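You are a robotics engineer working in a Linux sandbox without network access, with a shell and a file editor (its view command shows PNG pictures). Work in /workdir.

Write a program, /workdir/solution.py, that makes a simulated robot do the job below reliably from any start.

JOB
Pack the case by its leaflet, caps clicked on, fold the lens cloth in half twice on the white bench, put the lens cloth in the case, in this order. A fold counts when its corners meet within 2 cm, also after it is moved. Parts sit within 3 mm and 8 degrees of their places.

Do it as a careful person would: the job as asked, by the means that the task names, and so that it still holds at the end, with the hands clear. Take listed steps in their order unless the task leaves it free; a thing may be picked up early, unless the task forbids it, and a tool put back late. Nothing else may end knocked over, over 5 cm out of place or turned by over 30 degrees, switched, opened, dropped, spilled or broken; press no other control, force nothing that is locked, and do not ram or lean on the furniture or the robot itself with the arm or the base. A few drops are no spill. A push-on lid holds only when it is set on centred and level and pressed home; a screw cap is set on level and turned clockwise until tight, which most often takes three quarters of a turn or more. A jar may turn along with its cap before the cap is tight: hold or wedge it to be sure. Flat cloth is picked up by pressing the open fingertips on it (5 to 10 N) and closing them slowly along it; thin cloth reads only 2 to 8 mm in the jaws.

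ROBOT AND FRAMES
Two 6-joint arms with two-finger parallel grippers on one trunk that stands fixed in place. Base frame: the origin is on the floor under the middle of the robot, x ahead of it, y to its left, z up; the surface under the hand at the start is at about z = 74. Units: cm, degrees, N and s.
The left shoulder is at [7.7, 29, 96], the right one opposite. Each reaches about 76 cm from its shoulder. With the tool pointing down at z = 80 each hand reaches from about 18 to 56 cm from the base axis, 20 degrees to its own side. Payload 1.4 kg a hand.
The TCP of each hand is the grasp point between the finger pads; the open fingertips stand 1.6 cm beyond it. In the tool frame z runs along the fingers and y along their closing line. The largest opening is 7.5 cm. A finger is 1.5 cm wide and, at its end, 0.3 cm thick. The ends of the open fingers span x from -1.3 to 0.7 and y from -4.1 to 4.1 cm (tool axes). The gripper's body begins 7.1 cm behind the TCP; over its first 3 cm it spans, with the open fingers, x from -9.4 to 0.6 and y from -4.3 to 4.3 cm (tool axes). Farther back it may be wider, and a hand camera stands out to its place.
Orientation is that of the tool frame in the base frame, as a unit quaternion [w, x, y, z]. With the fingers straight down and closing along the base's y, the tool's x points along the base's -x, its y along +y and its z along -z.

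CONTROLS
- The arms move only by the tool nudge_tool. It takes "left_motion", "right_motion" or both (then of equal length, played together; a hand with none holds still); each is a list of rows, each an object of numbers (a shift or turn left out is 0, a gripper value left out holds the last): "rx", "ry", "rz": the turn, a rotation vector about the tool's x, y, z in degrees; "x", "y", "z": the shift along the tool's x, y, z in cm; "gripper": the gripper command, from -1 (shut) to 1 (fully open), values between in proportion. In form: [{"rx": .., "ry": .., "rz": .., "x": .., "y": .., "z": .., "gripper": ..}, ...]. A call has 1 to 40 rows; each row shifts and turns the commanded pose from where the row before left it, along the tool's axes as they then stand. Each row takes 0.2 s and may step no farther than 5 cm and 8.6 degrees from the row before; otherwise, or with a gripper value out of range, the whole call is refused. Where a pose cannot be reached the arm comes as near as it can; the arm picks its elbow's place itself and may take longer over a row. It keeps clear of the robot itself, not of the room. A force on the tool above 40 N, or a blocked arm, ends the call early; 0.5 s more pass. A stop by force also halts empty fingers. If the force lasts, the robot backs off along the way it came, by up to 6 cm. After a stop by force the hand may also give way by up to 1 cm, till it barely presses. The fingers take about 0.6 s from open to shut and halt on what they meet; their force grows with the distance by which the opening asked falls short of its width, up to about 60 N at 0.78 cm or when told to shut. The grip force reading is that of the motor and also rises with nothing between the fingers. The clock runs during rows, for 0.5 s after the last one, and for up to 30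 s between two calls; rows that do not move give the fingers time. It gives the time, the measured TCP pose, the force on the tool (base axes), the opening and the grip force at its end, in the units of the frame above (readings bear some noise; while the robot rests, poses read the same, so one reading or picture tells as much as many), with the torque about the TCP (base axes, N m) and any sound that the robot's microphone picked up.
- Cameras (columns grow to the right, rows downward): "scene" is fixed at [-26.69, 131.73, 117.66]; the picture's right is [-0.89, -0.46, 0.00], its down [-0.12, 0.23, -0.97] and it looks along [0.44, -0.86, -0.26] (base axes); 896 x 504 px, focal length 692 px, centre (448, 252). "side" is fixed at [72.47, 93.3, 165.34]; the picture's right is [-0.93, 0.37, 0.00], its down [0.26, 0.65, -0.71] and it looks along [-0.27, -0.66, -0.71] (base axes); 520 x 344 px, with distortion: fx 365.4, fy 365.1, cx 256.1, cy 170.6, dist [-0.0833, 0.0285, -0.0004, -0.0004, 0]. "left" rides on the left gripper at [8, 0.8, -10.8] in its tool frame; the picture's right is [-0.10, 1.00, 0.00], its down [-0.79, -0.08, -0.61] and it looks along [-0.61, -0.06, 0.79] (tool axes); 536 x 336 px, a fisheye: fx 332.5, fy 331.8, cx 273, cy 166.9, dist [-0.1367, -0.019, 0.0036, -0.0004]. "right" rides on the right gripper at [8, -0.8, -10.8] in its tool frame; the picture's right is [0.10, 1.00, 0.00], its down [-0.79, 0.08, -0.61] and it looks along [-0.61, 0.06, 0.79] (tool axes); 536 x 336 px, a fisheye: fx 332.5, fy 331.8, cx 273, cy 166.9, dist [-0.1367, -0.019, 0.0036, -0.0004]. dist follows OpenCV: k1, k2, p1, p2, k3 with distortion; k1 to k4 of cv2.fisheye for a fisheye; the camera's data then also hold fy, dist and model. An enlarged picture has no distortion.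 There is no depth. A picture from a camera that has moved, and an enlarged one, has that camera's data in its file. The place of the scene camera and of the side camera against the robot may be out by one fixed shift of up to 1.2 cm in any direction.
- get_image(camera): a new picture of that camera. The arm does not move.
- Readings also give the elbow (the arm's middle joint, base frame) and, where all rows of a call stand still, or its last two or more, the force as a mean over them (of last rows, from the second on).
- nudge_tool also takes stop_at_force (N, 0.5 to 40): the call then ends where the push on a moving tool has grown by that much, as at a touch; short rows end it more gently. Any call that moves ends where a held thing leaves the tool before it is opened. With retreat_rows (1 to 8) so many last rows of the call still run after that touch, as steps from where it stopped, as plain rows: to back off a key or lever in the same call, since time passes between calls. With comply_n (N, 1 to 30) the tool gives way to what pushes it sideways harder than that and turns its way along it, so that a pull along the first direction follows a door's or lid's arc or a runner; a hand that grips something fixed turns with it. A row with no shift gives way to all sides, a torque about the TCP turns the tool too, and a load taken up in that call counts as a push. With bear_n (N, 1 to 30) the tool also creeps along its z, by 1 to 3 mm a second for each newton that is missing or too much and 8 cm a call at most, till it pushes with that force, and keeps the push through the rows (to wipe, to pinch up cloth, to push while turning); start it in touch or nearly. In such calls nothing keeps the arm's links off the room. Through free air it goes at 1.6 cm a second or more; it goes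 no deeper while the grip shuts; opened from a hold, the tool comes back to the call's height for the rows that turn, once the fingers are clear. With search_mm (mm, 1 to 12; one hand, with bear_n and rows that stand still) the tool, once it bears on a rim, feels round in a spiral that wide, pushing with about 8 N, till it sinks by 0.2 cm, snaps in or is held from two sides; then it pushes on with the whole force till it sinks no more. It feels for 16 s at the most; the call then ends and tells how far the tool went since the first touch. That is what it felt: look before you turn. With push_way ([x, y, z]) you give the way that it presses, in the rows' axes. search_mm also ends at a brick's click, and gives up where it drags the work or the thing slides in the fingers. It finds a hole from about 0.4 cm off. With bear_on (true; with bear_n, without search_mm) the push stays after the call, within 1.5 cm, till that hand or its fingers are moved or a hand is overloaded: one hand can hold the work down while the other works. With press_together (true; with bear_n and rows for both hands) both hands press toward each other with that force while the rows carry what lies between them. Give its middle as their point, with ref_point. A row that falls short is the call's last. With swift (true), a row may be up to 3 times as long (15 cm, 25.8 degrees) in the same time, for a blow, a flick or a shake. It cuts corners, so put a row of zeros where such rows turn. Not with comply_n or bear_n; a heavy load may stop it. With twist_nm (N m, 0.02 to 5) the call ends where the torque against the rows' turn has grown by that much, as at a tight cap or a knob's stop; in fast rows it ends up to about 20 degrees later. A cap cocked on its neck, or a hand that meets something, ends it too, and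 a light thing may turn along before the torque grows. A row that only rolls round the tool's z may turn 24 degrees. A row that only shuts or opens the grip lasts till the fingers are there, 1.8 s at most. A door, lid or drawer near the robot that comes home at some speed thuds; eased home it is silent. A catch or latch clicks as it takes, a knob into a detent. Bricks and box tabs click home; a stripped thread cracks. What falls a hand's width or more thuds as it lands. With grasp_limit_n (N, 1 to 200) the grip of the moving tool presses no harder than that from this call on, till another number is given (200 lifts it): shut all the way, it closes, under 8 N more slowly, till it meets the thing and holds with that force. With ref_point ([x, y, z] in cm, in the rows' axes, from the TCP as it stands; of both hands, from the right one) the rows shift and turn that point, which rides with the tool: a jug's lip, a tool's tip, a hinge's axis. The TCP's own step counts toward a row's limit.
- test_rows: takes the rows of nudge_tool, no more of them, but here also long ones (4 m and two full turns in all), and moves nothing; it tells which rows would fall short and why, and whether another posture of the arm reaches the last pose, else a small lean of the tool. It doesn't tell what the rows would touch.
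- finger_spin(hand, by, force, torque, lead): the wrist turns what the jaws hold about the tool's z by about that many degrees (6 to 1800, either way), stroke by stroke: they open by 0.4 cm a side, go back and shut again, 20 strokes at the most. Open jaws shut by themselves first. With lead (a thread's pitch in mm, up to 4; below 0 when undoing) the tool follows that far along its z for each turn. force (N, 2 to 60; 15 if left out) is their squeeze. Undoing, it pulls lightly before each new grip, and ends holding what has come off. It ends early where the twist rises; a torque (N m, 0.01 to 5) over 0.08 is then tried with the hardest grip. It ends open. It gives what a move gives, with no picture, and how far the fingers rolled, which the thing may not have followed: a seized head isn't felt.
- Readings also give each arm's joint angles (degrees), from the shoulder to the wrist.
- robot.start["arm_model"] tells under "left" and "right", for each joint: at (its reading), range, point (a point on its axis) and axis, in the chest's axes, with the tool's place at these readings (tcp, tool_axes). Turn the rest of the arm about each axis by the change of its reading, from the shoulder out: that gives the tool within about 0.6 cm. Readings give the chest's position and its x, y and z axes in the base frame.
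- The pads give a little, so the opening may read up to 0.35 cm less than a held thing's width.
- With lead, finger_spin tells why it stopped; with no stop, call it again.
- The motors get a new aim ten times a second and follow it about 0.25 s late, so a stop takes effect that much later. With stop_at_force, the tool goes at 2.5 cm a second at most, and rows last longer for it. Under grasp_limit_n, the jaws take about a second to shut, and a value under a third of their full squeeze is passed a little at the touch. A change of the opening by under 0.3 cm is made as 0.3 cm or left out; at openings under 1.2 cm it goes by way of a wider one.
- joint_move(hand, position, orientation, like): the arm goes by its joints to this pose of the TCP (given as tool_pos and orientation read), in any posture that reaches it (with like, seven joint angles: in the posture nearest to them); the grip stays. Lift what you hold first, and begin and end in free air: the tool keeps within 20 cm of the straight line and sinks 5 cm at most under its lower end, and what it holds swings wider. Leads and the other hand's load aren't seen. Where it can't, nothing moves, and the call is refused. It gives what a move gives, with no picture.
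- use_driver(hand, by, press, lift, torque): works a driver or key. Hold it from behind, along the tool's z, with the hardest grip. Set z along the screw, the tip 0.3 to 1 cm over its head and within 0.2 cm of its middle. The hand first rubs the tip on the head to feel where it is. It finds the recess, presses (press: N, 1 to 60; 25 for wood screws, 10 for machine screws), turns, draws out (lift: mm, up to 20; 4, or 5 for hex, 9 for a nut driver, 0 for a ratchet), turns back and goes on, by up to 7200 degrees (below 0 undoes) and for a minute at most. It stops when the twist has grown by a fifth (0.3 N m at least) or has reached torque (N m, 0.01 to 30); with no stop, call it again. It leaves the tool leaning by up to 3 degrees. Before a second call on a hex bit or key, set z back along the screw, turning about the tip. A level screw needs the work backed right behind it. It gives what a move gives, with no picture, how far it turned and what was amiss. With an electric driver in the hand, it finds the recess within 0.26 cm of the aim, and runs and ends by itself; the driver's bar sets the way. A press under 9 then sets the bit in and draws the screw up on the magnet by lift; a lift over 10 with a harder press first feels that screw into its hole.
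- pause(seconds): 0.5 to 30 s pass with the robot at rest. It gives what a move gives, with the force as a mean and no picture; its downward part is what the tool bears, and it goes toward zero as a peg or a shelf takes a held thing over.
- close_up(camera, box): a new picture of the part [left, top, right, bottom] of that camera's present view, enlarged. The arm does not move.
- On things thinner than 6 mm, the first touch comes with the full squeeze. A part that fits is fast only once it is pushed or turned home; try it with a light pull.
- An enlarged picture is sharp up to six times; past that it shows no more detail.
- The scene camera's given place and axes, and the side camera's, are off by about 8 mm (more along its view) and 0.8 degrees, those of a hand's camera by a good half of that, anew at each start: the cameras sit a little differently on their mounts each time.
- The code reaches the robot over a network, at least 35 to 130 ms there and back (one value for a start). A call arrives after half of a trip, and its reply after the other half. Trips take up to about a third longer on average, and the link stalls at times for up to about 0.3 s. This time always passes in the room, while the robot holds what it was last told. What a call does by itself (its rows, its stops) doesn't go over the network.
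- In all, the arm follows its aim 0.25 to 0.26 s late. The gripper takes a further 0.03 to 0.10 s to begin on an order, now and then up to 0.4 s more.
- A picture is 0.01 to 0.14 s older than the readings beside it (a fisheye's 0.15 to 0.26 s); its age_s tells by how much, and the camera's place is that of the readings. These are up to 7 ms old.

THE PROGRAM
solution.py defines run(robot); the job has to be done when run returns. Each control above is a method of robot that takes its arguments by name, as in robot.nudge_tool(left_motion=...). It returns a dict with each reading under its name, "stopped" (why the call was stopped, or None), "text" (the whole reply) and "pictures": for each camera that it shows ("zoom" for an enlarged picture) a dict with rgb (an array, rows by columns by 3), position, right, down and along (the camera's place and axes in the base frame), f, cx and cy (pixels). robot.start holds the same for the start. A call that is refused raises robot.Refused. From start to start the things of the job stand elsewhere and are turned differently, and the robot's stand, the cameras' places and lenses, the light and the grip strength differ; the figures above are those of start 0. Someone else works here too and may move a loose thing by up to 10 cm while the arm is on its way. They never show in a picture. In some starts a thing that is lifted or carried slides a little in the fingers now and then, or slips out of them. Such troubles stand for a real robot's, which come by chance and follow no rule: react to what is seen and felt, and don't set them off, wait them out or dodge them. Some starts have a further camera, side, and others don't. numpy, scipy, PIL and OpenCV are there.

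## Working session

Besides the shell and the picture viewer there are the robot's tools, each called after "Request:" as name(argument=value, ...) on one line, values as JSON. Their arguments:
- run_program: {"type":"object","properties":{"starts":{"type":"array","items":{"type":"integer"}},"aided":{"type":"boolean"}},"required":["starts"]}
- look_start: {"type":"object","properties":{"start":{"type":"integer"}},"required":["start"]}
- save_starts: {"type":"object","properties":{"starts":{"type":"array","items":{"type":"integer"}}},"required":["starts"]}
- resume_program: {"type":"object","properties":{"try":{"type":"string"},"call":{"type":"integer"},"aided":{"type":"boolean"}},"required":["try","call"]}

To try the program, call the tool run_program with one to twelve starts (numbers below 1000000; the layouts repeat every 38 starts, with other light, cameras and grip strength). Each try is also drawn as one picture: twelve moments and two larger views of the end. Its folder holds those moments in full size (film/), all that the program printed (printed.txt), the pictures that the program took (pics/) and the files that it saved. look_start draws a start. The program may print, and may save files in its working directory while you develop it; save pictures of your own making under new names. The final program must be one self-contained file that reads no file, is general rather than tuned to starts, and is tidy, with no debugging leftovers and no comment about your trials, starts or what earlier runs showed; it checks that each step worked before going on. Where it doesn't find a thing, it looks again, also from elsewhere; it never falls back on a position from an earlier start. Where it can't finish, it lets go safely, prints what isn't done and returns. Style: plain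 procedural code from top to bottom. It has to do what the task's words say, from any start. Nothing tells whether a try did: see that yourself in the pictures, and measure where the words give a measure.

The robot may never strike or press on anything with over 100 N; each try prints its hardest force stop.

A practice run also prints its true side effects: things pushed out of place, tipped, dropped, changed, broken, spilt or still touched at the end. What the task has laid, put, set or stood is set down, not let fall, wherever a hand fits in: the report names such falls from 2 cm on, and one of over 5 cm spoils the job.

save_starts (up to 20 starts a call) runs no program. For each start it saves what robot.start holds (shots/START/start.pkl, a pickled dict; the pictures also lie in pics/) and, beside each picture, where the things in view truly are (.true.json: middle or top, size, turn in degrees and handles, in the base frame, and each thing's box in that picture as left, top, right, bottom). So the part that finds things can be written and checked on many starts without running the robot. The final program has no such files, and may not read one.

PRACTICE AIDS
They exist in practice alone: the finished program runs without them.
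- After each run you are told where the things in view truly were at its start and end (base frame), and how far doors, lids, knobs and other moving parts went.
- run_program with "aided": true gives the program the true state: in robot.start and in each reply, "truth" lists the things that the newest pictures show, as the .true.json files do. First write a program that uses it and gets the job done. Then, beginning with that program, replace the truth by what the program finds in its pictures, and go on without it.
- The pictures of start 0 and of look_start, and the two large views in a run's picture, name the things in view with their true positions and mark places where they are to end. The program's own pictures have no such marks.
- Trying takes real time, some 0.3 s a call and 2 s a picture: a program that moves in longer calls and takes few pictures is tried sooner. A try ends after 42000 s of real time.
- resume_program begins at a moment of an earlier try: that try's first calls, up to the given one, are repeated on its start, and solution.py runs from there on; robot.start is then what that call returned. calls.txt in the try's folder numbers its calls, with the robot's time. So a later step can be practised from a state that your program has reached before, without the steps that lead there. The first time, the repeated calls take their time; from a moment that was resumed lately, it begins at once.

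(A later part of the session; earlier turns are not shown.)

```bash
cd /workdir/dev; cat p3.py p4.py
```

```text
# ---------------------------------------------------------------- moving the arms

SLACK = np.array([.15, .9, .3, .45, .45, .4])       # degrees by which each joint trails its command
STIFFNESS = np.array([1.4, 1.4, 1.4, .175, .175, .175])     # N m per degree


def call(tool_name, **arguments):
    W['reply'] = getattr(W['robot'], tool_name)(**arguments)
    W['heard'] += ' '.join(line for line in W['reply']['text'].split('\n') if line.startswith('heard'))
    return W['reply']


def path_to(A, B, step=3.0, turn=6.0, least=1):
    """Poses along the straight way from A to B, without A."""
    v = between(A, B)
    n = max(least, int(np.ceil(max(norm(v[:3]) / step, norm(v[3:]) / turn))))
    return [A @ twist(v * k / n) for k in range(1, n + 1)]


def paths_to(starts, ends, step=3.0, turn=6.0):
    """Straight ways for each hand in ends, all with the same number of poses."""
    n = max(len(path_to(starts[hand], T, step, turn)) for hand, T in ends.items())
    return {hand: path_to(starts[hand], T, step, turn, n) for hand, T in ends.items()}


def send(angles, widths=None, **how):
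    """Commands each hand through its list of joint angles; tells whether all rows ran."""
    poses, grips = {hand: [W['command'][hand]] for hand in angles}, []
    for i, row in enumerate(zip(*angles.values())):
        ways = paths_to({hand: way[-1] for hand, way in poses.items()},
                        {hand: forward(hand, q) for hand, q in zip(angles, row)}, 4.9, 8.4)
        for hand, way in ways.items():
            poses[hand] += way
        grips += [{} if widths is None else {'gripper': float(min(2 * widths[i] / FULL_OPEN - 1, 1))}] * len(way)
    for i in range(0, len(grips), 40):
        rows = {hand + '_motion': [dict(zip(('x', 'y', 'z', 'rx', 'ry', 'rz'), map(float, between(A, B))), **grip)
                                   for A, B, grip in zip(way[i:], way[i + 1:], grips[i:i + 40])]
                for hand, way in poses.items()}
        reply = call('nudge_tool', **rows, **how, grasp_limit_n=max(W['squeeze'][hand] for hand in angles))
        for hand, way in poses.items():
            W['command'][hand] = way[:i + 41][-1]
            if reply['stopped'] or how or 'out of reach' in reply['text']:
                anchor(hand, read_pose(hand))
        if reply['stopped']:
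            return False
    return True


def learn_sag(hand, before):
    """Updates the middle of each joint's dead band from a move in free air that began at these angles."""
    q, sag = read_joints(hand), W['sag'][hand]
    lag = joints_for(hand, W['command'][hand]) - q
    found = np.where(abs(q - before) > .12, lag - SLACK * np.sign(q - before), np.clip(sag, lag - SLACK, lag + SLACK))
    W['sag'][hand] = np.clip(sag + .3 * (found - sag), -1.5, 1.5)


def motor_angles(hand, T):
    """What the joints read when the tool really is at the pose, or as near to it as they go."""
    low, high = LIMITS[:, 0] + [1, 1, 16, 1, 1, 1], LIMITS[:, 1] - 1
    q = real = np.clip(joints_for(hand, T), low, high)
    for _ in range(4):
        q = np.clip(real - joint_error(hand, steering(hand, q)), low, high)
    return q


def anchor(hand, command):
    """Commands a pose by the joints, after which the commanded pose is known exactly."""
    call('joint_move', hand=hand, position=command[:3, 3].tolist(),
         orientation=np.roll(Rotation.from_matrix(command[:3, :3]).as_quat(), 1).tolist())
    W['command'][hand] = command


def follow(ways, width=None, **how):
    """Runs each hand along its list of poses, each joint's command leading by its dead band."""
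    angles = {}
    for hand, poses in ways.items():
        q = np.array([read_joints(hand)] + [motor_angles(hand, T) for T in poses])
        angles[hand] = q[1:] + W['sag'][hand] + SLACK * np.tanh(np.diff(q, axis=0) / .05)
    return send(angles, None if width is None else [width] * len(poses), **how)


def glide(hand, T, step=3.0, width=None):
    return follow({hand: path_to(tool_now(hand), T, step, 2.5 * step)}, width)


def set_fingers(hand, widths):
    """Runs the fingers through the widths while the arm's command stays."""
    return send({hand: [joints_for(hand, W['command'][hand])] * len(widths)}, widths)


def miss_of(hand, goal, grip):
    """Shift and turn (base axes) still needed to bring the frame grip, which rides on the tool, to the goal."""
    now = tool_now(hand) @ grip
    v = between(now, goal)
    return np.r_[now[:3, :3] @ v[:3], now[:3, :3] @ v[3:]]


def settle(hand, goal, grip=np.eye(4), within=(.1, .1, .2, 1.5, 1.5, 3), tries=8):
    """Brings the frame grip to the goal although the joints stick and slip, by moving few of them at a time."""
    extra = np.zeros(6)
    for _ in range(tries):
        miss = miss_of(hand, goal, grip) / within
        if max(norm(miss[:2]), *abs(miss[2:])) < 1:
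            return True
        q = read_joints(hand)
        now = tool_now(hand)
        J = jacobian(hand, joints_for(hand, now), shift(*(now @ grip)[:3, 3])) / np.array(within)[:, None]
        options = []
        for subset in range(1, 64):
            moving = np.array([subset >> i & 1 for i in range(6)], bool)
            K = J * moving
            step = np.linalg.solve(K.T @ K + .05 * np.eye(6), K.T @ miss)
            step = np.sign(step) * np.maximum(abs(step), np.minimum(SLACK, .3))
            options.append((((miss - K @ step) ** 2).sum() + ((K * np.minimum(SLACK, .3) / 2) ** 2).sum(), step))
        step = min(options, key=lambda option: option[0])[1]
        if not send({hand: [q + step + W['sag'][hand] + np.sign(step) * (SLACK + extra)]}):
            return False
        learn_sag(hand, q)
        stuck = (step != 0) & ((read_joints(hand) - q) * np.sign(step) < .12)
        extra = np.where(stuck, np.minimum(extra + .1, .6), 0)
    return False


# ---------------------------------------------------------------- keeping clear

def hand_points(width):
    """Points on the outside of the fingers, the palm, the wrist and the camera, in the tool frame."""
    points = []
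    for z in (1.6, 1, .3, -.5, -1.5, -2.8, -4.2, -5.6, -7.1):
        front, thick = -.9 + .98 * (z - 1.6), .35 + .22 * (1.6 - z)
        points += [(x, s * (width / 2 + y), z) for x in np.linspace(front, .7, 2 + int((.7 - front) / 1.3))
                   for y in (0, thick) for s in (1, -1)]
    points += [(x, y, z) for x in np.linspace(-9.4, .7, 6) for y in np.linspace(-4.5, 4.5, 7) for z in (-7.1, -10.1)]
    points += [(-4.4 + r * np.cos(t), r * np.sin(t), z) for r, z in ((3.2, -13), (4.5, -16), (4.5, -20), (4.5, -24))
               for t in np.arange(12) * np.pi / 6]
    points += [(x, y, z) for x in (2.5, 4.5, 6.5, 8.3, 10.2) for y in (-2.3, -.8, .8, 2.3) for z in (-10.2, -13)]
    return np.array(points)


def part_points(name):
    return np.vstack([ring_points(0, 0, z, r, 1)[:, :3] for z, r in SHAPE[name] if r > 0])


def obstacles(points, skip=()):
    """For each of the blocks and discs that the scene is made of: how far beside it the points lie, and its top."""
    def beside(xy, middle, half):
        return np.maximum(abs(xy[..., 0] - middle[0]) - half[0], abs(xy[..., 1] - middle[1]) - half[1])

    yield beside(points, (0, 0), (17, 45)), 85.5                        # the robot's own beam and shoulders
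    yield np.hypot(points[..., 0] - 6.5, abs(points[..., 1]) - 30) - 5.5, 140.0
    for name, T in W['scene'].items():
        if name == 'case':
            local = apply(inv(T), points)
            edge = beside(local, (0, 0), CASE_HALF)
            yield edge, BENCH + FOAM_TOP
            yield abs(edge + .18) - .18, BENCH + CASE_RIM
            yield beside(local, (0, 3.08), (CASE_HALF[0], .18)), BENCH + DIVIDER
            for front, top in ((13, 4), (14.5, 8), (16, 13), (18, 28)):     # the leaflet leans back behind the case
                yield beside(local, (front + 20, 3), (20, 28)), BENCH + top
        elif name not in skip:
            outline = np.vstack([SHAPE[name], (SHAPE[name][1:] + SHAPE[name][:-1]) / 2])
            if T[2, 2] > .95:
                distance = norm(points[..., :2] - T[:2, 3])
                for z, r in outline:
                    if ((outline >= (z, r)).all(1)).sum() == 1:
                        yield distance - r, T[2, 3] + z
            else:
                for z, r in outline:
                    middle = apply(T, [0, 0, z])
                    yield norm(points[..., :2] - middle[:2]) - r, middle[2] + r * norm(T[:2, 2])


def floor_under(points, margin, skip=()):
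    """The height of the highest thing within the margin of each point, seen from above."""
    height = np.full(points.shape[:-1], BENCH)
    for distance, top in obstacles(points, skip):
        height[(distance < margin) & (height < top)] = top
    return height


def floor_map(margin, skip=()):
    return floor_under(grid_points(*[np.arange(-100, 100, .4)] * 2), margin, skip).reshape(500, 500)


def on_map(heights, points):
    return heights[tuple(np.clip(points[..., i] * 2.5 + 250.5, 0, 499).astype(int) for i in (0, 1))]


def crowding(clouds, skip=()):
    """For each cloud of points a cost that grows as it nears things; about 1 where it all but touches one."""
    cost = np.exp((BENCH - clouds[..., 2].min(-1)) / .3)
    for distance, top in obstacles(clouds, skip):
        cost += np.exp(np.minimum(-np.maximum(distance, clouds[..., 2] - top).min(-1) / .3, 9))
    return cost


def placed_points(poses, points):
    return np.einsum('nij,kj->nki', poses[:, :3, :3], points) + poses[:, None, :3, 3]


def heading(T):
    """Yaw and pitch of a tool pose."""
    yaw = np.degrees(np.arctan2(-T[0, 1], T[1, 1]))
    along = rot([0, 0, -yaw]) @ T[:3, 2]
    return np.array([yaw, np.degrees(np.arctan2(along[0], -along[2]))])


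def route(hand, A, B, width, load=()):
    """Poses from A to B along the lowest and shortest curve that clears everything, or None.

    load is a held thing's name and points on it, in the tool frame.
    """
    points = np.vstack([hand_points(width), *load[1:]])
    qa, qb = joints_for(hand, A), joints_for(hand, B)
    t = np.linspace(0, 1, 20 + int(max(norm(B[:2, 3] - A[:2, 3]), norm(qb - qa) / 4)))[:, None]
    poses = np.array([forward(hand, q) for q in qa + t * (qb - qa)])
    cloud = placed_points(poses, points) - poses[:, None, :3, 3]
    pulls = np.array([(0, 0)] + [(r * np.cos(a), r * np.sin(a)) for r in (10, 24) for a in np.arange(8) * np.pi / 4])
    ways = (A[:2, 3] + t * t * (3 - 2 * t) * (B[:2, 3] - A[:2, 3]) + 3 * t * (1 - t) ** 2 * pulls[:, None, None]
            + 3 * t * t * (1 - t) * pulls[:, None]).reshape(-1, len(t), 2)
    run = np.cumsum(norm(np.diff(ways, axis=1, prepend=ways[:, :1])), 1)
    swept = ways[:, :, None] + cloud[..., :2]
    poses, options = np.tile(poses, (len(ways), 1, 1, 1)), []
    for margin, penalty in ((1.5, 0), (.9, 4), (.4, 10)):
        need = (on_map(floor_map(margin, load[:1]), swept) + margin - cloud[..., 2]).max(-1)
        need = np.maximum(need, min(A[2, 3], B[2, 3]))
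        need[:, [0, -1]] = np.maximum(need[:, [0, -1]], [A[2, 3], B[2, 3]])
        heights = (need[:, None] - np.maximum(abs(run[..., None] - run[:, None]) - 1.2, 0)).max(-1)
        poses[..., :3, 3] = np.dstack([ways, heights])
        room = joint_room(hand, poses).min(1)
        cost = (penalty + .12 * run[:, -1] + heights.max(1) / 2 + heights.mean(1) / 2 + np.maximum(4 - room, 0) / 2
                + np.where(room > -2, 0, np.inf))
        options.append((cost.min(), poses[cost.argmin()].copy()))
        if cost.min() < heights.min() + 12:
            break
    cost, poses = min(options, key=lambda option: option[0])
    if np.isinf(cost):
        return None
    poses = np.array([A] + path_to(A, poses[0], .5) + list(poses) + path_to(poses[-1], B, .5))
    rows = np.cumsum(np.maximum(norm(np.diff(poses[:, :3, 3], axis=0)) / (2 if load else 3),
                                abs(np.diff(joints_for(hand, poses), axis=0)).max(1) / 7))
    return list(poses[1:][np.diff(np.floor(rows), prepend=0) > 0]) + [B]


def travel(hand, T, width=None, load=()):
    poses = route(hand, tool_now(hand), T, max(opening(hand), width or 0), load)
    if poses is None:
        raise Trouble('there is no free way for the %s hand' % hand)
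    if not follow({hand: poses}, width):
        raise Trouble('the %s hand met something on its way' % hand)


def park(hand):
    travel(hand, tool([24, 46 * SIDE[hand], 100], 35 * SIDE[hand], 0))


# ---------------------------------------------------------------- finding things

FINGERTIPS = np.array([[.6, 3.98, 1.5], [.6, -3.98, 1.5]])
ON_BENCH = np.array([1.5, 1.5, .001, .001, .001, .001])     # how far the six coordinates of a standing part may be off
ANY_CASE = np.array([5, 5, 2, 5, 5, 8])
SAME_CASE = np.array([.2, .2, .15, .35, .35, .35])


def look(hand):
    view = make_view(hand, W['robot'].get_image(camera=hand)['pictures'][hand])
    W['last view'][hand] = view
    return view


def close_look(view, middle, radius):
    """An enlarged picture of a ball around the middle, taken from where the view was taken."""
    h, w = view['image'].shape[:2]
    half = min(view['f'][0] * radius / norm(middle - view['camera'][:3, 3]), h / 2 - 1)
    u, v = np.clip(project(view, middle), half, [w - half, h - half])
    box = [int(u - half), int(v - half), int(u + half), int(v + half)]
    return make_view(view['hand'], W['robot'].close_up(camera=view['hand'], box=box)['pictures']['zoom'], view['white'])


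def usable(view, pixels):
    """Which pixels show the room rather than the hand."""
    if 'free' not in view:
        h, w = view['image'].shape[:2]
        grid = np.mgrid[1:h + 2:3, 1:w + 2:3][::-1].transpose(1, 2, 0).astype(float)
        view['free'] = ~hidden_by_hand(view, rays(view, grid))
    cell = np.clip(pixels // 3, 0, np.array(view['free'].shape[::-1]) - 1).astype(int)
    return in_picture(view, pixels) & view['free'][cell[..., 1], cell[..., 0]]


def grid_points(xs, ys, z=BENCH):
    x, y = np.meshgrid(xs, ys, indexing='ij')
    return np.stack([x.ravel(), y.ravel(), np.full(x.size, z)], 1)


def search_case(view):
    """The place and turn at which the bay, the foam and the bench around them match best."""
    bay = grid_points(np.linspace(-8, 8, 4), np.linspace(-14, 1, 4), CASE_FLOOR)
    foam = grid_points([-8.7, -3.1, 3.1, 8.5], [4.3, 9.6, 15], FOAM_TOP)
    around = np.array([[x, y, 0] for x in (-12, 0, 12) for y in (-19, -7, 7, 19) if x or abs(y) > 9])
    colours = np.array([COLOUR['blue']] * len(bay) + [COLOUR['foam']] * len(foam) + [(1, 1, 1)] * len(around))
    places, best = grid_points(np.arange(32, 82, 1.2), np.arange(-55, 35, 1.2)), []
    for yaw in range(-30, 31, 10):
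        pixels = project(view, places[:, None] + np.vstack([bay, foam, around]) @ rot([0, 0, yaw]).T)
        score = ((likeness(sample(view['image'], pixels), colours) - .4) * usable(view, pixels)).sum(1)
        best.append((score.max() - abs(yaw) / 20, pose(rot([0, 0, yaw]), places[score.argmax()])))
    return max(best, key=lambda entry: entry[0])[1]


def see_case(view):
    """The case as this view shows it, with the weight matrix of that pose; None if it is not seen well."""
    for attempt in range(2):
        if attempt or 'case' in W['scene']:
            guess = search_case(view) if attempt else W['scene']['case']
            T, share, count, information = fit([view], 'case', guess, ANY_CASE, (3, 3, 2, 1, .5, .3, .15, .15))
            if share > .55 and count > 90:
                return T, information
    return None


def align(view):
    """Takes out what is left of the arm's error in this view, by the case's edges."""
    T, share, count, _ = fit([view], 'case', W['scene']['case'], SAME_CASE, (.8, .4, .2, .15))
    if share > .5 and count > 40:
        correction = W['scene']['case'] @ inv(T)
        view['tool'], view['camera'] = correction @ view['tool'], correction @ view['camera']


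def see_fingertips(views):
    """Pixels of the two open fingertips: the ends of what stays dark in all of a hand's views."""
    bright = cv2.GaussianBlur(np.max([np.minimum(v['image'].max(2), .8) for v in views], 0), (0, 0), .6)
    dark = cv2.resize(bright, None, fx=4, fy=4, interpolation=cv2.INTER_CUBIC) < .55
    labels = cv2.connectedComponents(dark.astype(np.uint8))[1]
    tips = []
    for tip in FINGERTIPS:
        u, v = (4 * project(views[0], apply(views[0]['tool'], tip + [0, tip[1] / 5, -3.5]))).astype(int)
        left = max(u - 200, 0)
        near = labels[v - 40:v + 40, left:u + 200]
        rows, columns = np.nonzero(labels[:, left:u + 200] == np.bincount(near[near > 0], minlength=1).argmax())
        tips.append([(left + columns[rows < rows.min() + 6].mean() + .5) / 4 - .5, rows.min() / 4 - .5])
    return np.array(tips)


def calibrate(sightings, tips):
    """Finds the joints' errors, the cameras' mounts and the case's place that best explain the sightings."""
    prior = np.r_[np.tile([.5, .8, 1, 4, 2.5, 2.5, 2, 1.2, .8, .6, .4, .6, .4, .4, .4], 2), 50, 50, 30]
    roots = [np.linalg.cholesky(np.linalg.inv(np.linalg.inv(information + 1e-6 * np.eye(6))
                                              + np.diag([.08] * 3 + [.2] * 3) ** 2)).T for _, _, information in sightings]
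    first, home = W['scene']['case'], joints_for('left', tool([32, 13, 96]))

    def misfits(x):
        groups = []
        for hand, part in zip(SIDE, x[:30].reshape(2, 15)):
            W['offset'][hand], W['drift'][hand], W['mount'][hand] = part[:6], part[6:9], twist(part[9:])
            near_home = forward(hand, home + part[:6])[:3, 3] + part[6:9] - forward(hand, home)[:3, 3]
            groups.append(np.r_[near_home / .6, 0, 0, 0])
        W['scene']['case'] = first @ twist(np.r_[x[30:32], 0, 0, 0, x[32]])
        for (view, seen, _), root in zip(sightings, roots):
            place_view(view)
            groups.append(root @ between(seen, inv(view['camera']) @ W['scene']['case']))
        for view, pixels in tips:
            place_view(view)
            groups.append(np.r_[(project(view, apply(view['tool'], FINGERTIPS)) - pixels).ravel() / 1.5, 0, 0])
        return np.array(groups)

    x = np.zeros(33)
    for turn in range(7 if tips else 3):
        r = misfits(x)
        J = np.stack([(misfits(x + d) - r) / .01 for d in .01 * np.eye(33)], -1).reshape(-1, 33)
        weight = np.repeat(1 / (1 + (turn > 1) * (r * r).sum(1) / 25), 6)
        x = x - np.linalg.solve(J.T @ (J * weight[:, None]) + np.diag(prior ** -2), J.T @ (weight * r.ravel()) + x / prior ** 2)
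    return norm(misfits(x))


def part_score(view, name, places):
    """How much the view looks like the part standing at each place, and how much of it is in sight there."""
    shape, (a, b, _), colours = SHAPE[name], bands(name), band_colours(name)
    eye = view['camera'][:3, 3] - places - [0, 0, shape[:, 0].max() / 2]
    toward, (up, out) = unit(eye * [1, 1, 0]), (unit(eye)[:, 2:], norm(unit(eye)[:, :2])[:, None])
    aside = toward[:, [1, 0, 2]] * [-1, 1, 1]

    def spots(z, r, angle):
        return (places[:, None] + (r * np.cos(angle))[..., None] * toward[:, None]
                + (r * np.sin(angle))[..., None] * aside[:, None] + z[..., None] * [0, 0, 1])

    z, r = (shape[1:] + shape[:-1]).T / 2
    area = norm(np.diff(shape, axis=0)) * r
    band = np.repeat(np.flatnonzero((area > .06 * area.sum()) & (a > -.5)), 3)
    angle = np.resize([-1, 0, 1], len(band)) * np.where(a[band] > .5, .8, 2.1)
    pixels = project(view, spots(z[band], r[band], angle))
    weight = area[band] * np.maximum(a[band] * np.cos(angle) * out + b[band] * up, 0) * np.where(a[band] > .5, 1, 1.8)
    free = weight * usable(view, pixels)
    inside = (likeness(sample(view['image'], pixels), colours[band]) * free).sum(1) / (free.sum(1) + 1e-6)

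    angle = np.arange(12) * np.pi / 6 + np.pi / 12
    rise, wide = -np.cos(angle) * out, np.hypot(np.cos(angle) * up, np.sin(angle))
    outer = (rise[..., None] * shape[:, 0] + wide[..., None] * shape[:, 1]).argmax(-1)
    rim = spots(shape[outer, 0], shape[outer, 1], np.arctan2(np.sin(angle), np.cos(angle) * up))
    normal = spots(rise, wide, np.arctan2(np.sin(angle), np.cos(angle) * up)) - places[:, None]
    pixels = project(view, rim + np.array([-.3, .3])[:, None, None, None] * normal)
    step = np.minimum(norm(np.diff(sample(view['image'], pixels), axis=0)[0]) / .25, 1)
    seen = usable(view, pixels).all(0)
    outline = (step * seen).sum(1) / (seen.sum(1) + 1e-6)
    return inside * outline, free.sum(1) / weight.sum(1) * seen.mean(1) * np.minimum(1, 35 / norm(eye)) ** 2


def combined_score(views, name, places):
    total, sight = np.zeros(len(places)), np.zeros(len(places))
    for view in views:
        near = usable(view, project(view, places + [0, 0, 1.5])) & (norm(places - view['camera'][:3, 3]) < 55)
        if near.any():
            score, share = part_score(view, name, places[near])
            total[near] += score * share
            sight[near] += share
    return total / (sight + .1)


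def bench_places(middle=None, radius=None):
    """Places where a loose part could stand: around the case, or within a radius of a point."""
    case = W['scene']['case']
    places = apply(case, grid_points(np.arange(-32, 13, .4), np.arange(-40, 45, .4), 0))
    free = (abs(apply(inv(case), places)[:, :2]) > CASE_HALF + 1).any(1) & (places[:, 0] > 14)
    return places[free if middle is None else free & (norm(places[:, :2] - middle[:2]) < radius)]


def find_parts(views, names, places):
    """Puts those of the parts into the scene that the views show standing at one of the places."""
    for name in names:
        W['scene'].pop(name, None)
    scores = {name: combined_score(views, name, places) for name in names}
    while scores and len(places):
        for other, T in W['scene'].items():
            for name in scores if other in SHAPE else ():
                scores[name][norm(places[:, :2] - T[:2, 3]) < SHAPE[other][0, 1] + SHAPE[name][0, 1] - .3] = 0
        name = max(scores, key=lambda n: scores[n].max())
        score = scores.pop(name)
        if score.max() > .3:
            W['scene'][name] = fit(views, name, shift(*places[score.argmax()]), ON_BENCH, (.5, .3, .15))[0]


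def best_view(hands, targets, need):
    """The hand and pose that show most of what is still needed at the target points, and what they show of each."""
    best, middle = (0, None, None, None), np.average(targets, axis=0, weights=need + 1e-6)
    spots = [np.r_[middle[:2] + (x, y), z] for x in (-20, -10, 0, 10) for y in range(-30, 31, 10) for z in (92, 100)]
    poses = np.array([tool(p, yaw, pitch) for p in spots for yaw in range(-90, 91, 30) for pitch in (-35, -20, -5, 10)])
    for hand in hands:
        view = W['open view'][hand]
        fine = poses[(joint_room(hand, poses) > 4) & (poses[:, 1, 3] * SIDE[hand] > -22)]
        cloud = placed_points(fine, hand_points(FULL_OPEN)[::3])
        fine = fine[(cloud[..., 2] > floor_under(cloud, 3) + 3).all(1)]
        if len(fine):
            local = np.einsum('nji,nkj->nki', fine[:, :3, :3], targets - fine[:, None, :3, 3])
            sight = (fine @ inv(view['tool']) @ view['camera'])[:, None, :3, 3] - targets
            worth = (usable(view, project(view, apply(view['tool'], local))) * np.minimum(1, 33 / norm(sight)) ** 2
                     * np.minimum(1, unit(sight)[..., 2] / .75) ** 2)
            i = (worth @ need).argmax()
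            best = max(best, (worth[i] @ need, hand, fine[i], worth[i]), key=lambda entry: entry[0])
    if best[1] is None:
        raise Trouble('no hand can look at the place')
    return best[1:]


def use(hand):
    """Gets the other hand out of the way."""
    if W['active'] not in (None, hand):
        park(W['active'])
    W['active'] = hand


def survey():
    """Looks over the bench, calibrates both arms on the case and finds the parts."""
    sightings, views = [], []

    def sight(hand, T):
        travel(hand, T, FULL_OPEN)
        view = W['open view'][hand] = look(hand)
        views.append(view)
        seen = see_case(view)
        if seen:
            W['scene'].setdefault('case', pose(rot([0, 0, np.degrees(seen[0][1, 0])]), [*seen[0][:2, 3], BENCH]))
            sightings.append((view, inv(view['camera']) @ seen[0], seen[1]))
            calibrate(sightings, [])
        return seen

    for hand in SIDE:
        anchor(hand, tool([28, 20 * SIDE[hand], 101]))
    park('left')
    for hand in ('right', 'left'):
        use(hand)
        s = SIDE[hand]
        for y, yaw in ((-22, 0), (-5, 30), (-38, -10)):
            if 'case' not in W['scene']:
                sight(hand, tool([31, y, 97], yaw, 3))
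        if 'case' not in W['scene']:
            raise Trouble('the case is not in sight')
        case = W['scene']['case']
        for x, y, yaw, pitch in (((-18, -8, 15, 12), (-11, 9, 45, 20), (-10, 9, -20, 20), (-15, 6, 20, 33)) if s < 0 else
                                 ((-20, 22, -30, 12), (-12, 15, -70, 20), (-12, 15, -5, 20), (-15, 15, -30, 33))):
            for T in (case @ tool([x - back, y, 14.5], yaw, pitch) for back in (0, 4, 8)):
                if joint_room(hand, T) > 3 and route(hand, tool_now(hand), T, FULL_OPEN):
                    sight(hand, T)
                    break
        targets = apply(case, grid_points(np.arange(-31, 9, 3), np.arange(-40, 41, 4), 2))
        targets = targets[(abs(apply(inv(case), targets)[:, :2]) > CASE_HALF).any(1)]
        need = np.where(s * (targets[:, 1] - case[1, 3]) > -10, 1.0, .2)
        for _ in range(3):
            _, T, worth = best_view([hand], targets, need)
            sight(hand, T)
            need = need * (1 - .8 * worth)
    calibrate(sightings, [(W['open view'][h], see_fingertips([v for v in views if v['hand'] == h])) for h in SIDE])
    for view in views:
        place_view(view)
        align(view)
    find_parts(views, list(SHAPE), bench_places())
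    return views
```

```bash
cd /workdir/dev; cat p5.py p6.py p7.py
```

```text
# ---------------------------------------------------------------- packing

ORDER = ('loupe', 'tin', 'blower', 'brush', 'cleaner', 'swab tube', 'tin cap', 'swab cap', 'cleaner cap')
# For each cap: the part it closes, the height of its seat on that part and the height of the neck's top.
CAP = {'tin cap': ('tin', 2.37, 3.2), 'swab cap': ('swab tube', 5.92, 6.86), 'cleaner cap': ('cleaner', 6.04, 7.04)}
# For each part: the radius where it is held, heights of the fingertips over its foot, and the squeeze (N).
HOLD = {'loupe': (1.8, (2.1,), 20), 'tin': (2.3, (1.55,), 20), 'blower': (2.25, (2.3, 3.0), 8),
        'brush': (1.1, (2.4, 3.2), 15), 'cleaner': (1.68, (3.0, 4.3), 20), 'swab tube': (1.28, (3.2, 4.5), 12),
        'tin cap': (2.4, (.25,), 12), 'swab cap': (1.39, (.3,), 12), 'cleaner cap': (1.44, (.6, 1.3), 12)}
PITCHES = (-10, 0, 10, 20, 28, 35, 41, 46, 50, 54)
YAWS = np.arange(-130, 131, 10)


def height_of(name):
    return SHAPE[name][:, 0].max()


def goal_of(name):
    """Where a part belongs."""
    if name in CAP:
        return W['scene'][CAP[name][0]] @ shift(z=CAP[name][1])
    return W['scene']['case'] @ shift(*POCKET[name][:2], CASE_FLOOR)


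def hold_of(name, tip, pitch):
    """The tool's pose in the frame of a part that it holds with its fingertips at this height."""
    s, c = np.sin(np.radians(pitch)), np.cos(np.radians(pitch))
    return tool([-(.9 if name in CAP or name == 'tin' else .5) * s, 0, tip + 1.6 * c + .75 * abs(s)], 0, pitch)


def hold_costs(hand, name, hold, places, spare):
    """For each place the cost of the best yaw at which the hand can hold the part there, and that yaw."""
    poses = np.array([shift(*p) for p in places])[:, None] @ np.array([twist([0, 0, 0, 0, 0, y]) @ hold for y in YAWS])
    room = np.minimum(joint_room(hand, poses), joint_room(hand, shift(z=4) @ poses) + 2)
    cost = np.where(room > 0, .6 * np.exp(-room / 3) + .001 * abs(joints_for(hand, poses)[..., 5]), np.inf)
    fine = np.isfinite(cost)
    if fine.any():
        cost[fine] += crowding(placed_points(poses[fine], hand_points(2 * HOLD[name][0] + spare)), [name])
    return cost.min(1), YAWS[cost.argmin(1)]


def plan_move(name, goal):
    """The hand, its hold, the yaws at both ends and the place to go to: the goal, or a stop on the way to it."""
    holds = [(hand, hold_of(name, tip, pitch), .05 * (hand != W['active']) + (pitch - 12) ** 2 / 5000)
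             for hand in SIDE for tip in HOLD[name][1] for pitch in PITCHES]
    start, extra = W['scene'][name][:3, 3], np.array([h[2] for h in holds])

    def costs(places, spare):
        return np.array([hold_costs(hand, name, hold, places, spare) for hand, hold, _ in holds]).transpose(1, 0, 2)

    (leave, leave_yaw), (arrive, arrive_yaw) = costs([start], 1.6)[..., 0], costs([goal[:3, 3]], .7)[..., 0]
    i = (leave + arrive + extra).argmin()
    excess = leave[i] + arrive[i] - leave.min() - arrive.min() if np.isfinite(leave[i] + arrive[i]) else np.inf
    if excess > .6:
        stops = apply(W['scene']['case'], grid_points(np.arange(-26, 7, 4), np.arange(-30, 27, 4), 0))
        stops = stops[(floor_under(stops, 5.5, [name]) == BENCH) & (norm(stops - start) > 2) & ~on_cloth(stops, 3)]
        pause, pause_yaw = costs(stops, 1.6)
        first, second = pause + (leave + extra)[:, None], pause + (arrive + extra)[:, None]
        k = (first.min(0) + second.min(0)).argmin()
        j, last = first[:, k].argmin(), second[:, k].argmin()
        if max(leave[j], pause[j, k]) + max(arrive[last], pause[last, k]) + .3 < leave[i] + arrive[i]:
            return holds[j][0], holds[j][1], leave_yaw[j], pause_yaw[j, k], shift(*stops[k])
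    if not leave[i] + arrive[i] < 8:
        raise Trouble('no hand can bring the %s to its place' % name)
    W['dbg'] = leave[i], arrive[i], excess
    return holds[i][0], holds[i][1], leave_yaw[i], arrive_yaw[i], goal


def on_cloth(points, margin):
    return np.zeros(len(points), bool)


IN_FINGERS = np.array([.3, .2, .3, 1.5, 5, .001])


def upright(T, yaw):
    return pose(rot([0, 0, yaw]), T[:3, 3])


def see_part(views, name, guess, spread, reaches=(.8, .5, .3, .15, .1)):
    """The part's pose in the views, or None if they do not show it near the guess."""
    T, share, count, _ = fit(views, name, guess, spread, reaches)
    return T if share > .45 and count > 15 else None


def look_at(hand, name):
    """A picture and a close look at a part."""
    view = look(hand)
    return [view, close_look(view, apply(W['scene'][name], [0, 0, height_of(name) / 2 - .5]), height_of(name) / 2 + 3)]


def find_again(names):
    """Seeks parts that are not where they were: first near there, then all over the bench."""
    middle = W['scene'][names[0]][:3, 3] if names[0] in W['scene'] else None
    views = []
    for places in ([bench_places(middle, 13)] if middle is not None else []) + [bench_places()]:
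        targets = places[::37] + [0, 0, 2]
        need = np.ones(len(targets))
        for _ in range(3 if len(places) < 5000 else 6):
            hand, T, worth = best_view(SIDE, targets, need)
            use(hand)
            travel(hand, T, FULL_OPEN)
            views.append(look(hand))
            align(views[-1])
            need = need * (1 - .8 * worth)
            find_parts(views, names, places)
            if all(name in W['scene'] for name in names):
                return
    raise Trouble('the %s is not to be found' % ' and the '.join(n for n in names if n not in W['scene']))


def holds(hand, name):
    return -.9 < opening(hand) - 2 * HOLD[name][0] < .7


def pick(hand, name, hold, yaw):
    """Takes a standing part. Gives its pose in the tool frame, or None if it was not where it had been."""
    width, planned = 2 * HOLD[name][0] + 2, W['scene'][name]
    back = np.clip((height_of(name) + 2.8 - hold[2, 3]) / -hold[2, 2], 4, 9)
    above = upright(planned, yaw) @ hold @ shift(z=-back)
    cloud = apply(above, hand_points(width))
    travel(hand, shift(z=max(0, (floor_under(cloud, 1.2) + 1.2 - cloud[:, 2]).max())) @ above, width)
    for rise, spread in ((1.0, .8), (0, .3)):
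        seen = see_part(look_at(hand, name), name, W['scene'][name], [spread, spread, .15, .001, .001, .001])
        if seen is None or norm(seen[:3, 3] - planned[:3, 3]) > 1.5:
            return None
        W['scene'][name] = seen
        T = shift(z=rise) @ upright(seen, yaw) @ hold
        if rise:
            travel(hand, T)
        else:
            glide(hand, T, .5)
        settle(hand, T, within=(.3, .3, .3, 3, 3, 5) if rise else (.12, .12, .12, 1.2, 1.2, 5))
    grip = inv(tool_now(hand)) @ upright(seen, yaw)
    grip[1, 3] = 0
    W['squeeze'][hand] = HOLD[name][2]
    set_fingers(hand, [0, 0])
    if holds(hand, name):
        glide(hand, shift(z=1.2) @ tool_now(hand), .4)
    if holds(hand, name):
        W['scene'][name] = tool_now(hand) @ grip
        views = look_at(hand, name)
        seen = see_part(views, name, W['scene'][name], IN_FINGERS, (.5, .3, .15, .1))
        return grip if seen is None else inv(views[0]['tool']) @ seen
    return None


def see_held(hand, name, grip, goal_from):
    """The held part's pose in the tool frame and its goal, both as the hand's camera sees them now."""
    W['scene'][name] = tool_now(hand) @ grip
    views, scene = look_at(hand, name), dict(W['scene'])
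    held, share, _, _ = fit(views, name, scene[name], IN_FINGERS / 8, (.15, .1))
    if share < .75:
        slid, better, _, _ = fit(views, name, scene[name], IN_FINGERS * [1, .3, 2, .3, 1, 1], (1, .6, .3, .15, .1))
        if better > share + .1:
            held, share = slid, better
    if share < .4:
        raise Trouble('the %s is not seen in the fingers' % name)
    W['scene'][name] = scene[name] = held
    case, share, _, _ = fit(views, 'case', scene['case'], SAME_CASE, (.8, .4, .2, .15))
    if share > .4:
        W['scene'] = {n: T if n == name else case @ inv(scene['case']) @ T for n, T in scene.items()}
    if name in CAP:
        base = CAP[name][0]
        seen = see_part(views, base, W['scene'][base], [.08, .08, .05, 1.5, 1.5, .001], (.4, .2, .15))
        W['scene'][base] = W['scene'][base] if seen is None else seen
    goal, W['scene'] = goal_from(name), scene
    return inv(views[0]['tool']) @ held, goal


def rise_over(hand, grip, goal):
    return (tool_now(hand) @ grip)[2, 3] - goal[2, 3]


def press(hand, grip, force):
    """Pushes the frame grip straight down with the force: each joint leads by its share of the load."""
    now = tool_now(hand)
    lever = np.degrees(jacobian(hand, joints_for(hand, now), shift(*(now @ grip)[:3, 3]))[2]) / 100
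    lead = -force * lever / STIFFNESS
    start, end = joints_for(hand, W['command'][hand]), read_joints(hand) + W['sag'][hand] + lead + SLACK * np.tanh(lead)
    return send({hand: [start + (end - start) * k for k in (.34, .67, 1, 1)]})


def insert(hand, name, grip, yaw):
    """Sets the held part into its pocket or onto its neck. Gives the grip and the goal as last seen."""
    entry = CAP[name][2] - CAP[name][1] if name in CAP else FOAM_TOP - CASE_FLOOR
    over = height_of(CAP[name][0]) - CAP[name][1] if name in CAP else entry
    travel(hand, shift(z=over + 1.2) @ upright(goal_of(name), yaw) @ inv(grip), load=(name, apply(grip, part_points(name))))
    for aside in ((0, 0), (0, 0), (.25, 0), (-.25, 0), (0, .25), (0, -.25), (.45, 0), (-.45, 0)):
        for rise in (entry + .45, entry + .3):
            grip, goal = see_held(hand, name, grip, goal_of)
            goal = upright(goal, yaw) @ shift(*aside)
            if rise_over(hand, grip, goal) > rise + .5:
                settle(hand, shift(z=over + .7) @ goal, grip, (.2, .2, .5, 2, 2, 6), 3)
                glide(hand, shift(z=rise) @ goal @ inv(grip), .5)
            settle(hand, shift(z=rise) @ goal, grip, (.07, .07, .2, 1.5, 1.5, 6))
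        glide(hand, shift(z=-.3) @ goal @ inv(grip), .3)
        if name in CAP or rise_over(hand, grip, goal) < entry - .6:
            return grip, goal
        glide(hand, shift(z=entry + .6) @ goal @ inv(grip), .5)
    raise Trouble('the %s does not go in' % name)


def click_on(hand, name, grip, goal):
    """Presses a held cap harder and harder till it snaps on."""
    W['squeeze'][hand] = 35
    set_fingers(hand, [0])
    see_held(hand, name, grip, goal_of)
    for force in range(4, 33, 4):
        if 'snap' in W['heard'] or not press(hand, grip, force):
            break
    press(hand, grip, 0)
    see_held(hand, name, grip, goal_of)
    return 'snap' in W['heard']


def let_go(hand, name):
    """Opens the fingers a little and lifts them off the part."""
    set_fingers(hand, [2 * HOLD[name][0] + .9] * 2)
    W['squeeze'][hand] = 200
    T = tool_now(hand)
    glide(hand, T @ shift(z=-np.clip((W['scene'][name][2, 3] + height_of(name) + 2.5 - T[2, 3]) / -T[2, 2], 4, 8)), 1)


def set_down(hand, name, grip, place):
    """Stands the held part on the bench."""
    travel(hand, shift(z=1.2) @ place @ inv(grip), load=(name, apply(grip, part_points(name))))
    grip, _ = see_held(hand, name, grip, lambda _: place)
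    settle(hand, shift(z=.6) @ place, grip, (.5, .5, .3, 1.2, 1.2, 8))
    glide(hand, shift(z=-.3) @ place @ inv(grip), .3)
    W['scene'][name] = shift(*(tool_now(hand) @ grip)[:2, 3], BENCH)
    let_go(hand, name)


def pack(name):
    for attempt in range(6):
        goal = goal_of(name)
        hand, hold, yaw, end_yaw, end = plan_move(name, goal)
        use(hand)
        grip = pick(hand, name, hold, yaw)
        if grip is None:
            let_go(hand, name)
            find_again([name])
            continue
        if end is not goal:
            set_down(hand, name, grip, upright(end, end_yaw))
            continue
        W['heard'] = ''
        grip, goal = insert(hand, name, grip, end_yaw)
        if name in CAP:
            click_on(hand, name, grip, goal)
        W['scene'][name] = goal_of(name)
        let_go(hand, name)
        look_at(hand, name)
        return
# ---------------------------------------------------------------- seeing the cloth

CELL = .25
MAP_X, MAP_Y = np.arange(10, 95, CELL), np.arange(-55, 75, CELL)


def direction(angle):
    return np.stack([np.cos(np.radians(angle)), np.sin(np.radians(angle))], -1)


def bearing(v):
    return np.degrees(np.arctan2(v[1], v[0]))


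def top_view(views, z=BENCH + .15):
    """The bench seen from above, put together from the views, and where any of them shows it."""
    places = grid_points(MAP_X, MAP_Y, z)
    total, sight = np.zeros((len(places), 3)), np.zeros(len(places))
    for view in views:
        pixels, eye = project(view, places), view['camera'][:3, 3] - places
        weight = usable(view, pixels) * (30 * eye[:, 2] / norm(eye) ** 2) ** 6
        total += sample(view['image'], pixels) * weight[:, None]
        sight += weight
    return (total / (sight[:, None] + 1e-12)).reshape(len(MAP_X), len(MAP_Y), 3), sight.reshape(len(MAP_X), -1) > .003


def yellowness(colours):
    """1 for the cloth and 0 for the bench, in light and in shade."""
    red, green, blue = np.moveaxis(colours, -1, 0)
    return np.clip((1 - blue / (green + 1e-3)) / .55, 0, 1) * (green > .7 * red) * (red > .95 * green) * (red > .25)


def find_front(views):
    """The x at which the bench begins."""
    image, seen = top_view(views, BENCH)
    pale = (image.min(2) > .55) & (image.min(2) > .8 * image.max(2)) | (yellowness(image) > .5)
    span = abs(MAP_Y - W['scene']['case'][1, 3] - 10) < 40
    off = ((seen & ~pale)[:, span].sum(1) >= .7 * seen[:, span].sum(1))
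    nearest = min(T[0, 3] for T in W['scene'].values())
    return MAP_X[off & (MAP_X < nearest)].max(initial=17) + 1


def cloth_outline(views):
    """Points around the largest yellow patch, and the share of them that border on something seen."""
    image, seen = top_view(views)
    yellow = (seen & (yellowness(image) > .5)).astype(np.uint8)
    contours = cv2.findContours(cv2.morphologyEx(yellow, cv2.MORPH_OPEN, np.ones((3, 3))), cv2.RETR_EXTERNAL,
                                cv2.CHAIN_APPROX_NONE)[0]
    if not contours:
        return np.zeros((0, 2)), 0
    columns, rows = max(contours, key=cv2.contourArea)[:, 0].T
    return np.c_[MAP_X[rows], MAP_Y[columns]], cv2.erode(seen.astype(np.uint8), np.ones((5, 5)))[rows, columns].mean()


def rectangle(outline, line=90):
    """The smallest rectangle around the points: middle, the axis nearest to the line, width along it, and length."""
    (x, y), sizes, angle = cv2.minAreaRect(outline.astype(np.float32))
    k = round((line - angle) / 90)
    return np.array([x, y]), angle + 90 * k, sizes[k % 2] - .5, sizes[1 - k % 2] - .5


def spots(piece, ahead, across):
    """Points of a rectangle, by shares of its half length and half width."""
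    middle, line, width, length = piece
    return (middle + np.multiply.outer(ahead, direction(line - 90)) * length / 2
            + np.multiply.outer(across, direction(line)) * width / 2)


def see_cloth(hand, piece):
    """Looks at the cloth, which is thought to be this rectangle, till all of its outline is seen."""
    views, need = [], np.ones(8)
    targets = np.c_[spots(piece, [-1, -1, -1, 0, 1, 1, 1, 0], [-1, 0, 1, 1, 1, 0, -1, -1]), np.full(8, BENCH)]
    for _ in range(4):
        _, T, worth = best_view([hand], targets, need)
        use(hand)
        travel(hand, T, FULL_OPEN)
        views.append(look(hand))
        need = need * (1 - .8 * worth)
        outline, whole = cloth_outline(views)
        if whole > .99:
            break
    return outline, views


def see_edge(view, start, along, inward):
    """How far inward of the stretch from start to start + along the view shows an edge of the cloth, or None."""
    across = np.arange(-3, 3.01, .05)
    places = start + np.linspace(0, 1, 15)[:, None, None] * along + across[:, None] * inward
    pixels = project(view, np.dstack([places, np.full(places.shape[:2], BENCH + .15)]))
    yellow, seen = yellowness(sample(view['image'], pixels)), usable(view, pixels)
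    steps = np.where(seen[:, 12:] & seen[:, :-12], yellow[:, 12:] - yellow[:, :-12], 0)
    found = [np.average(across[6:-6], weights=np.maximum(s - .7 * s.max(), 0)) for s in steps if s.max() > .5]
    return np.median(found) if len(found) > 3 else None


def see_corner(view, place, course, depth):
    """The middle of the cloth at the depth behind its corner, which is near the place and points along the course."""
    ahead, aside = np.arange(-4, 4 + depth, .05), np.arange(-3 - depth, 3.01 + depth, .05)
    places = place + ahead[:, None, None] * direction(course) + aside[:, None] * direction(course + 90)
    pixels = project(view, np.dstack([places, np.full(places.shape[:2], BENCH + .15 + depth / 5)]))
    yellow = (yellowness(sample(view['image'], pixels)) > .5) & usable(view, pixels)
    row = np.flatnonzero(yellow.sum(1) > 8).max(initial=0) - round(20 * depth)
    return places[row, yellow[row]].mean(0) if row >= 0 and yellow[row].any() else place
```

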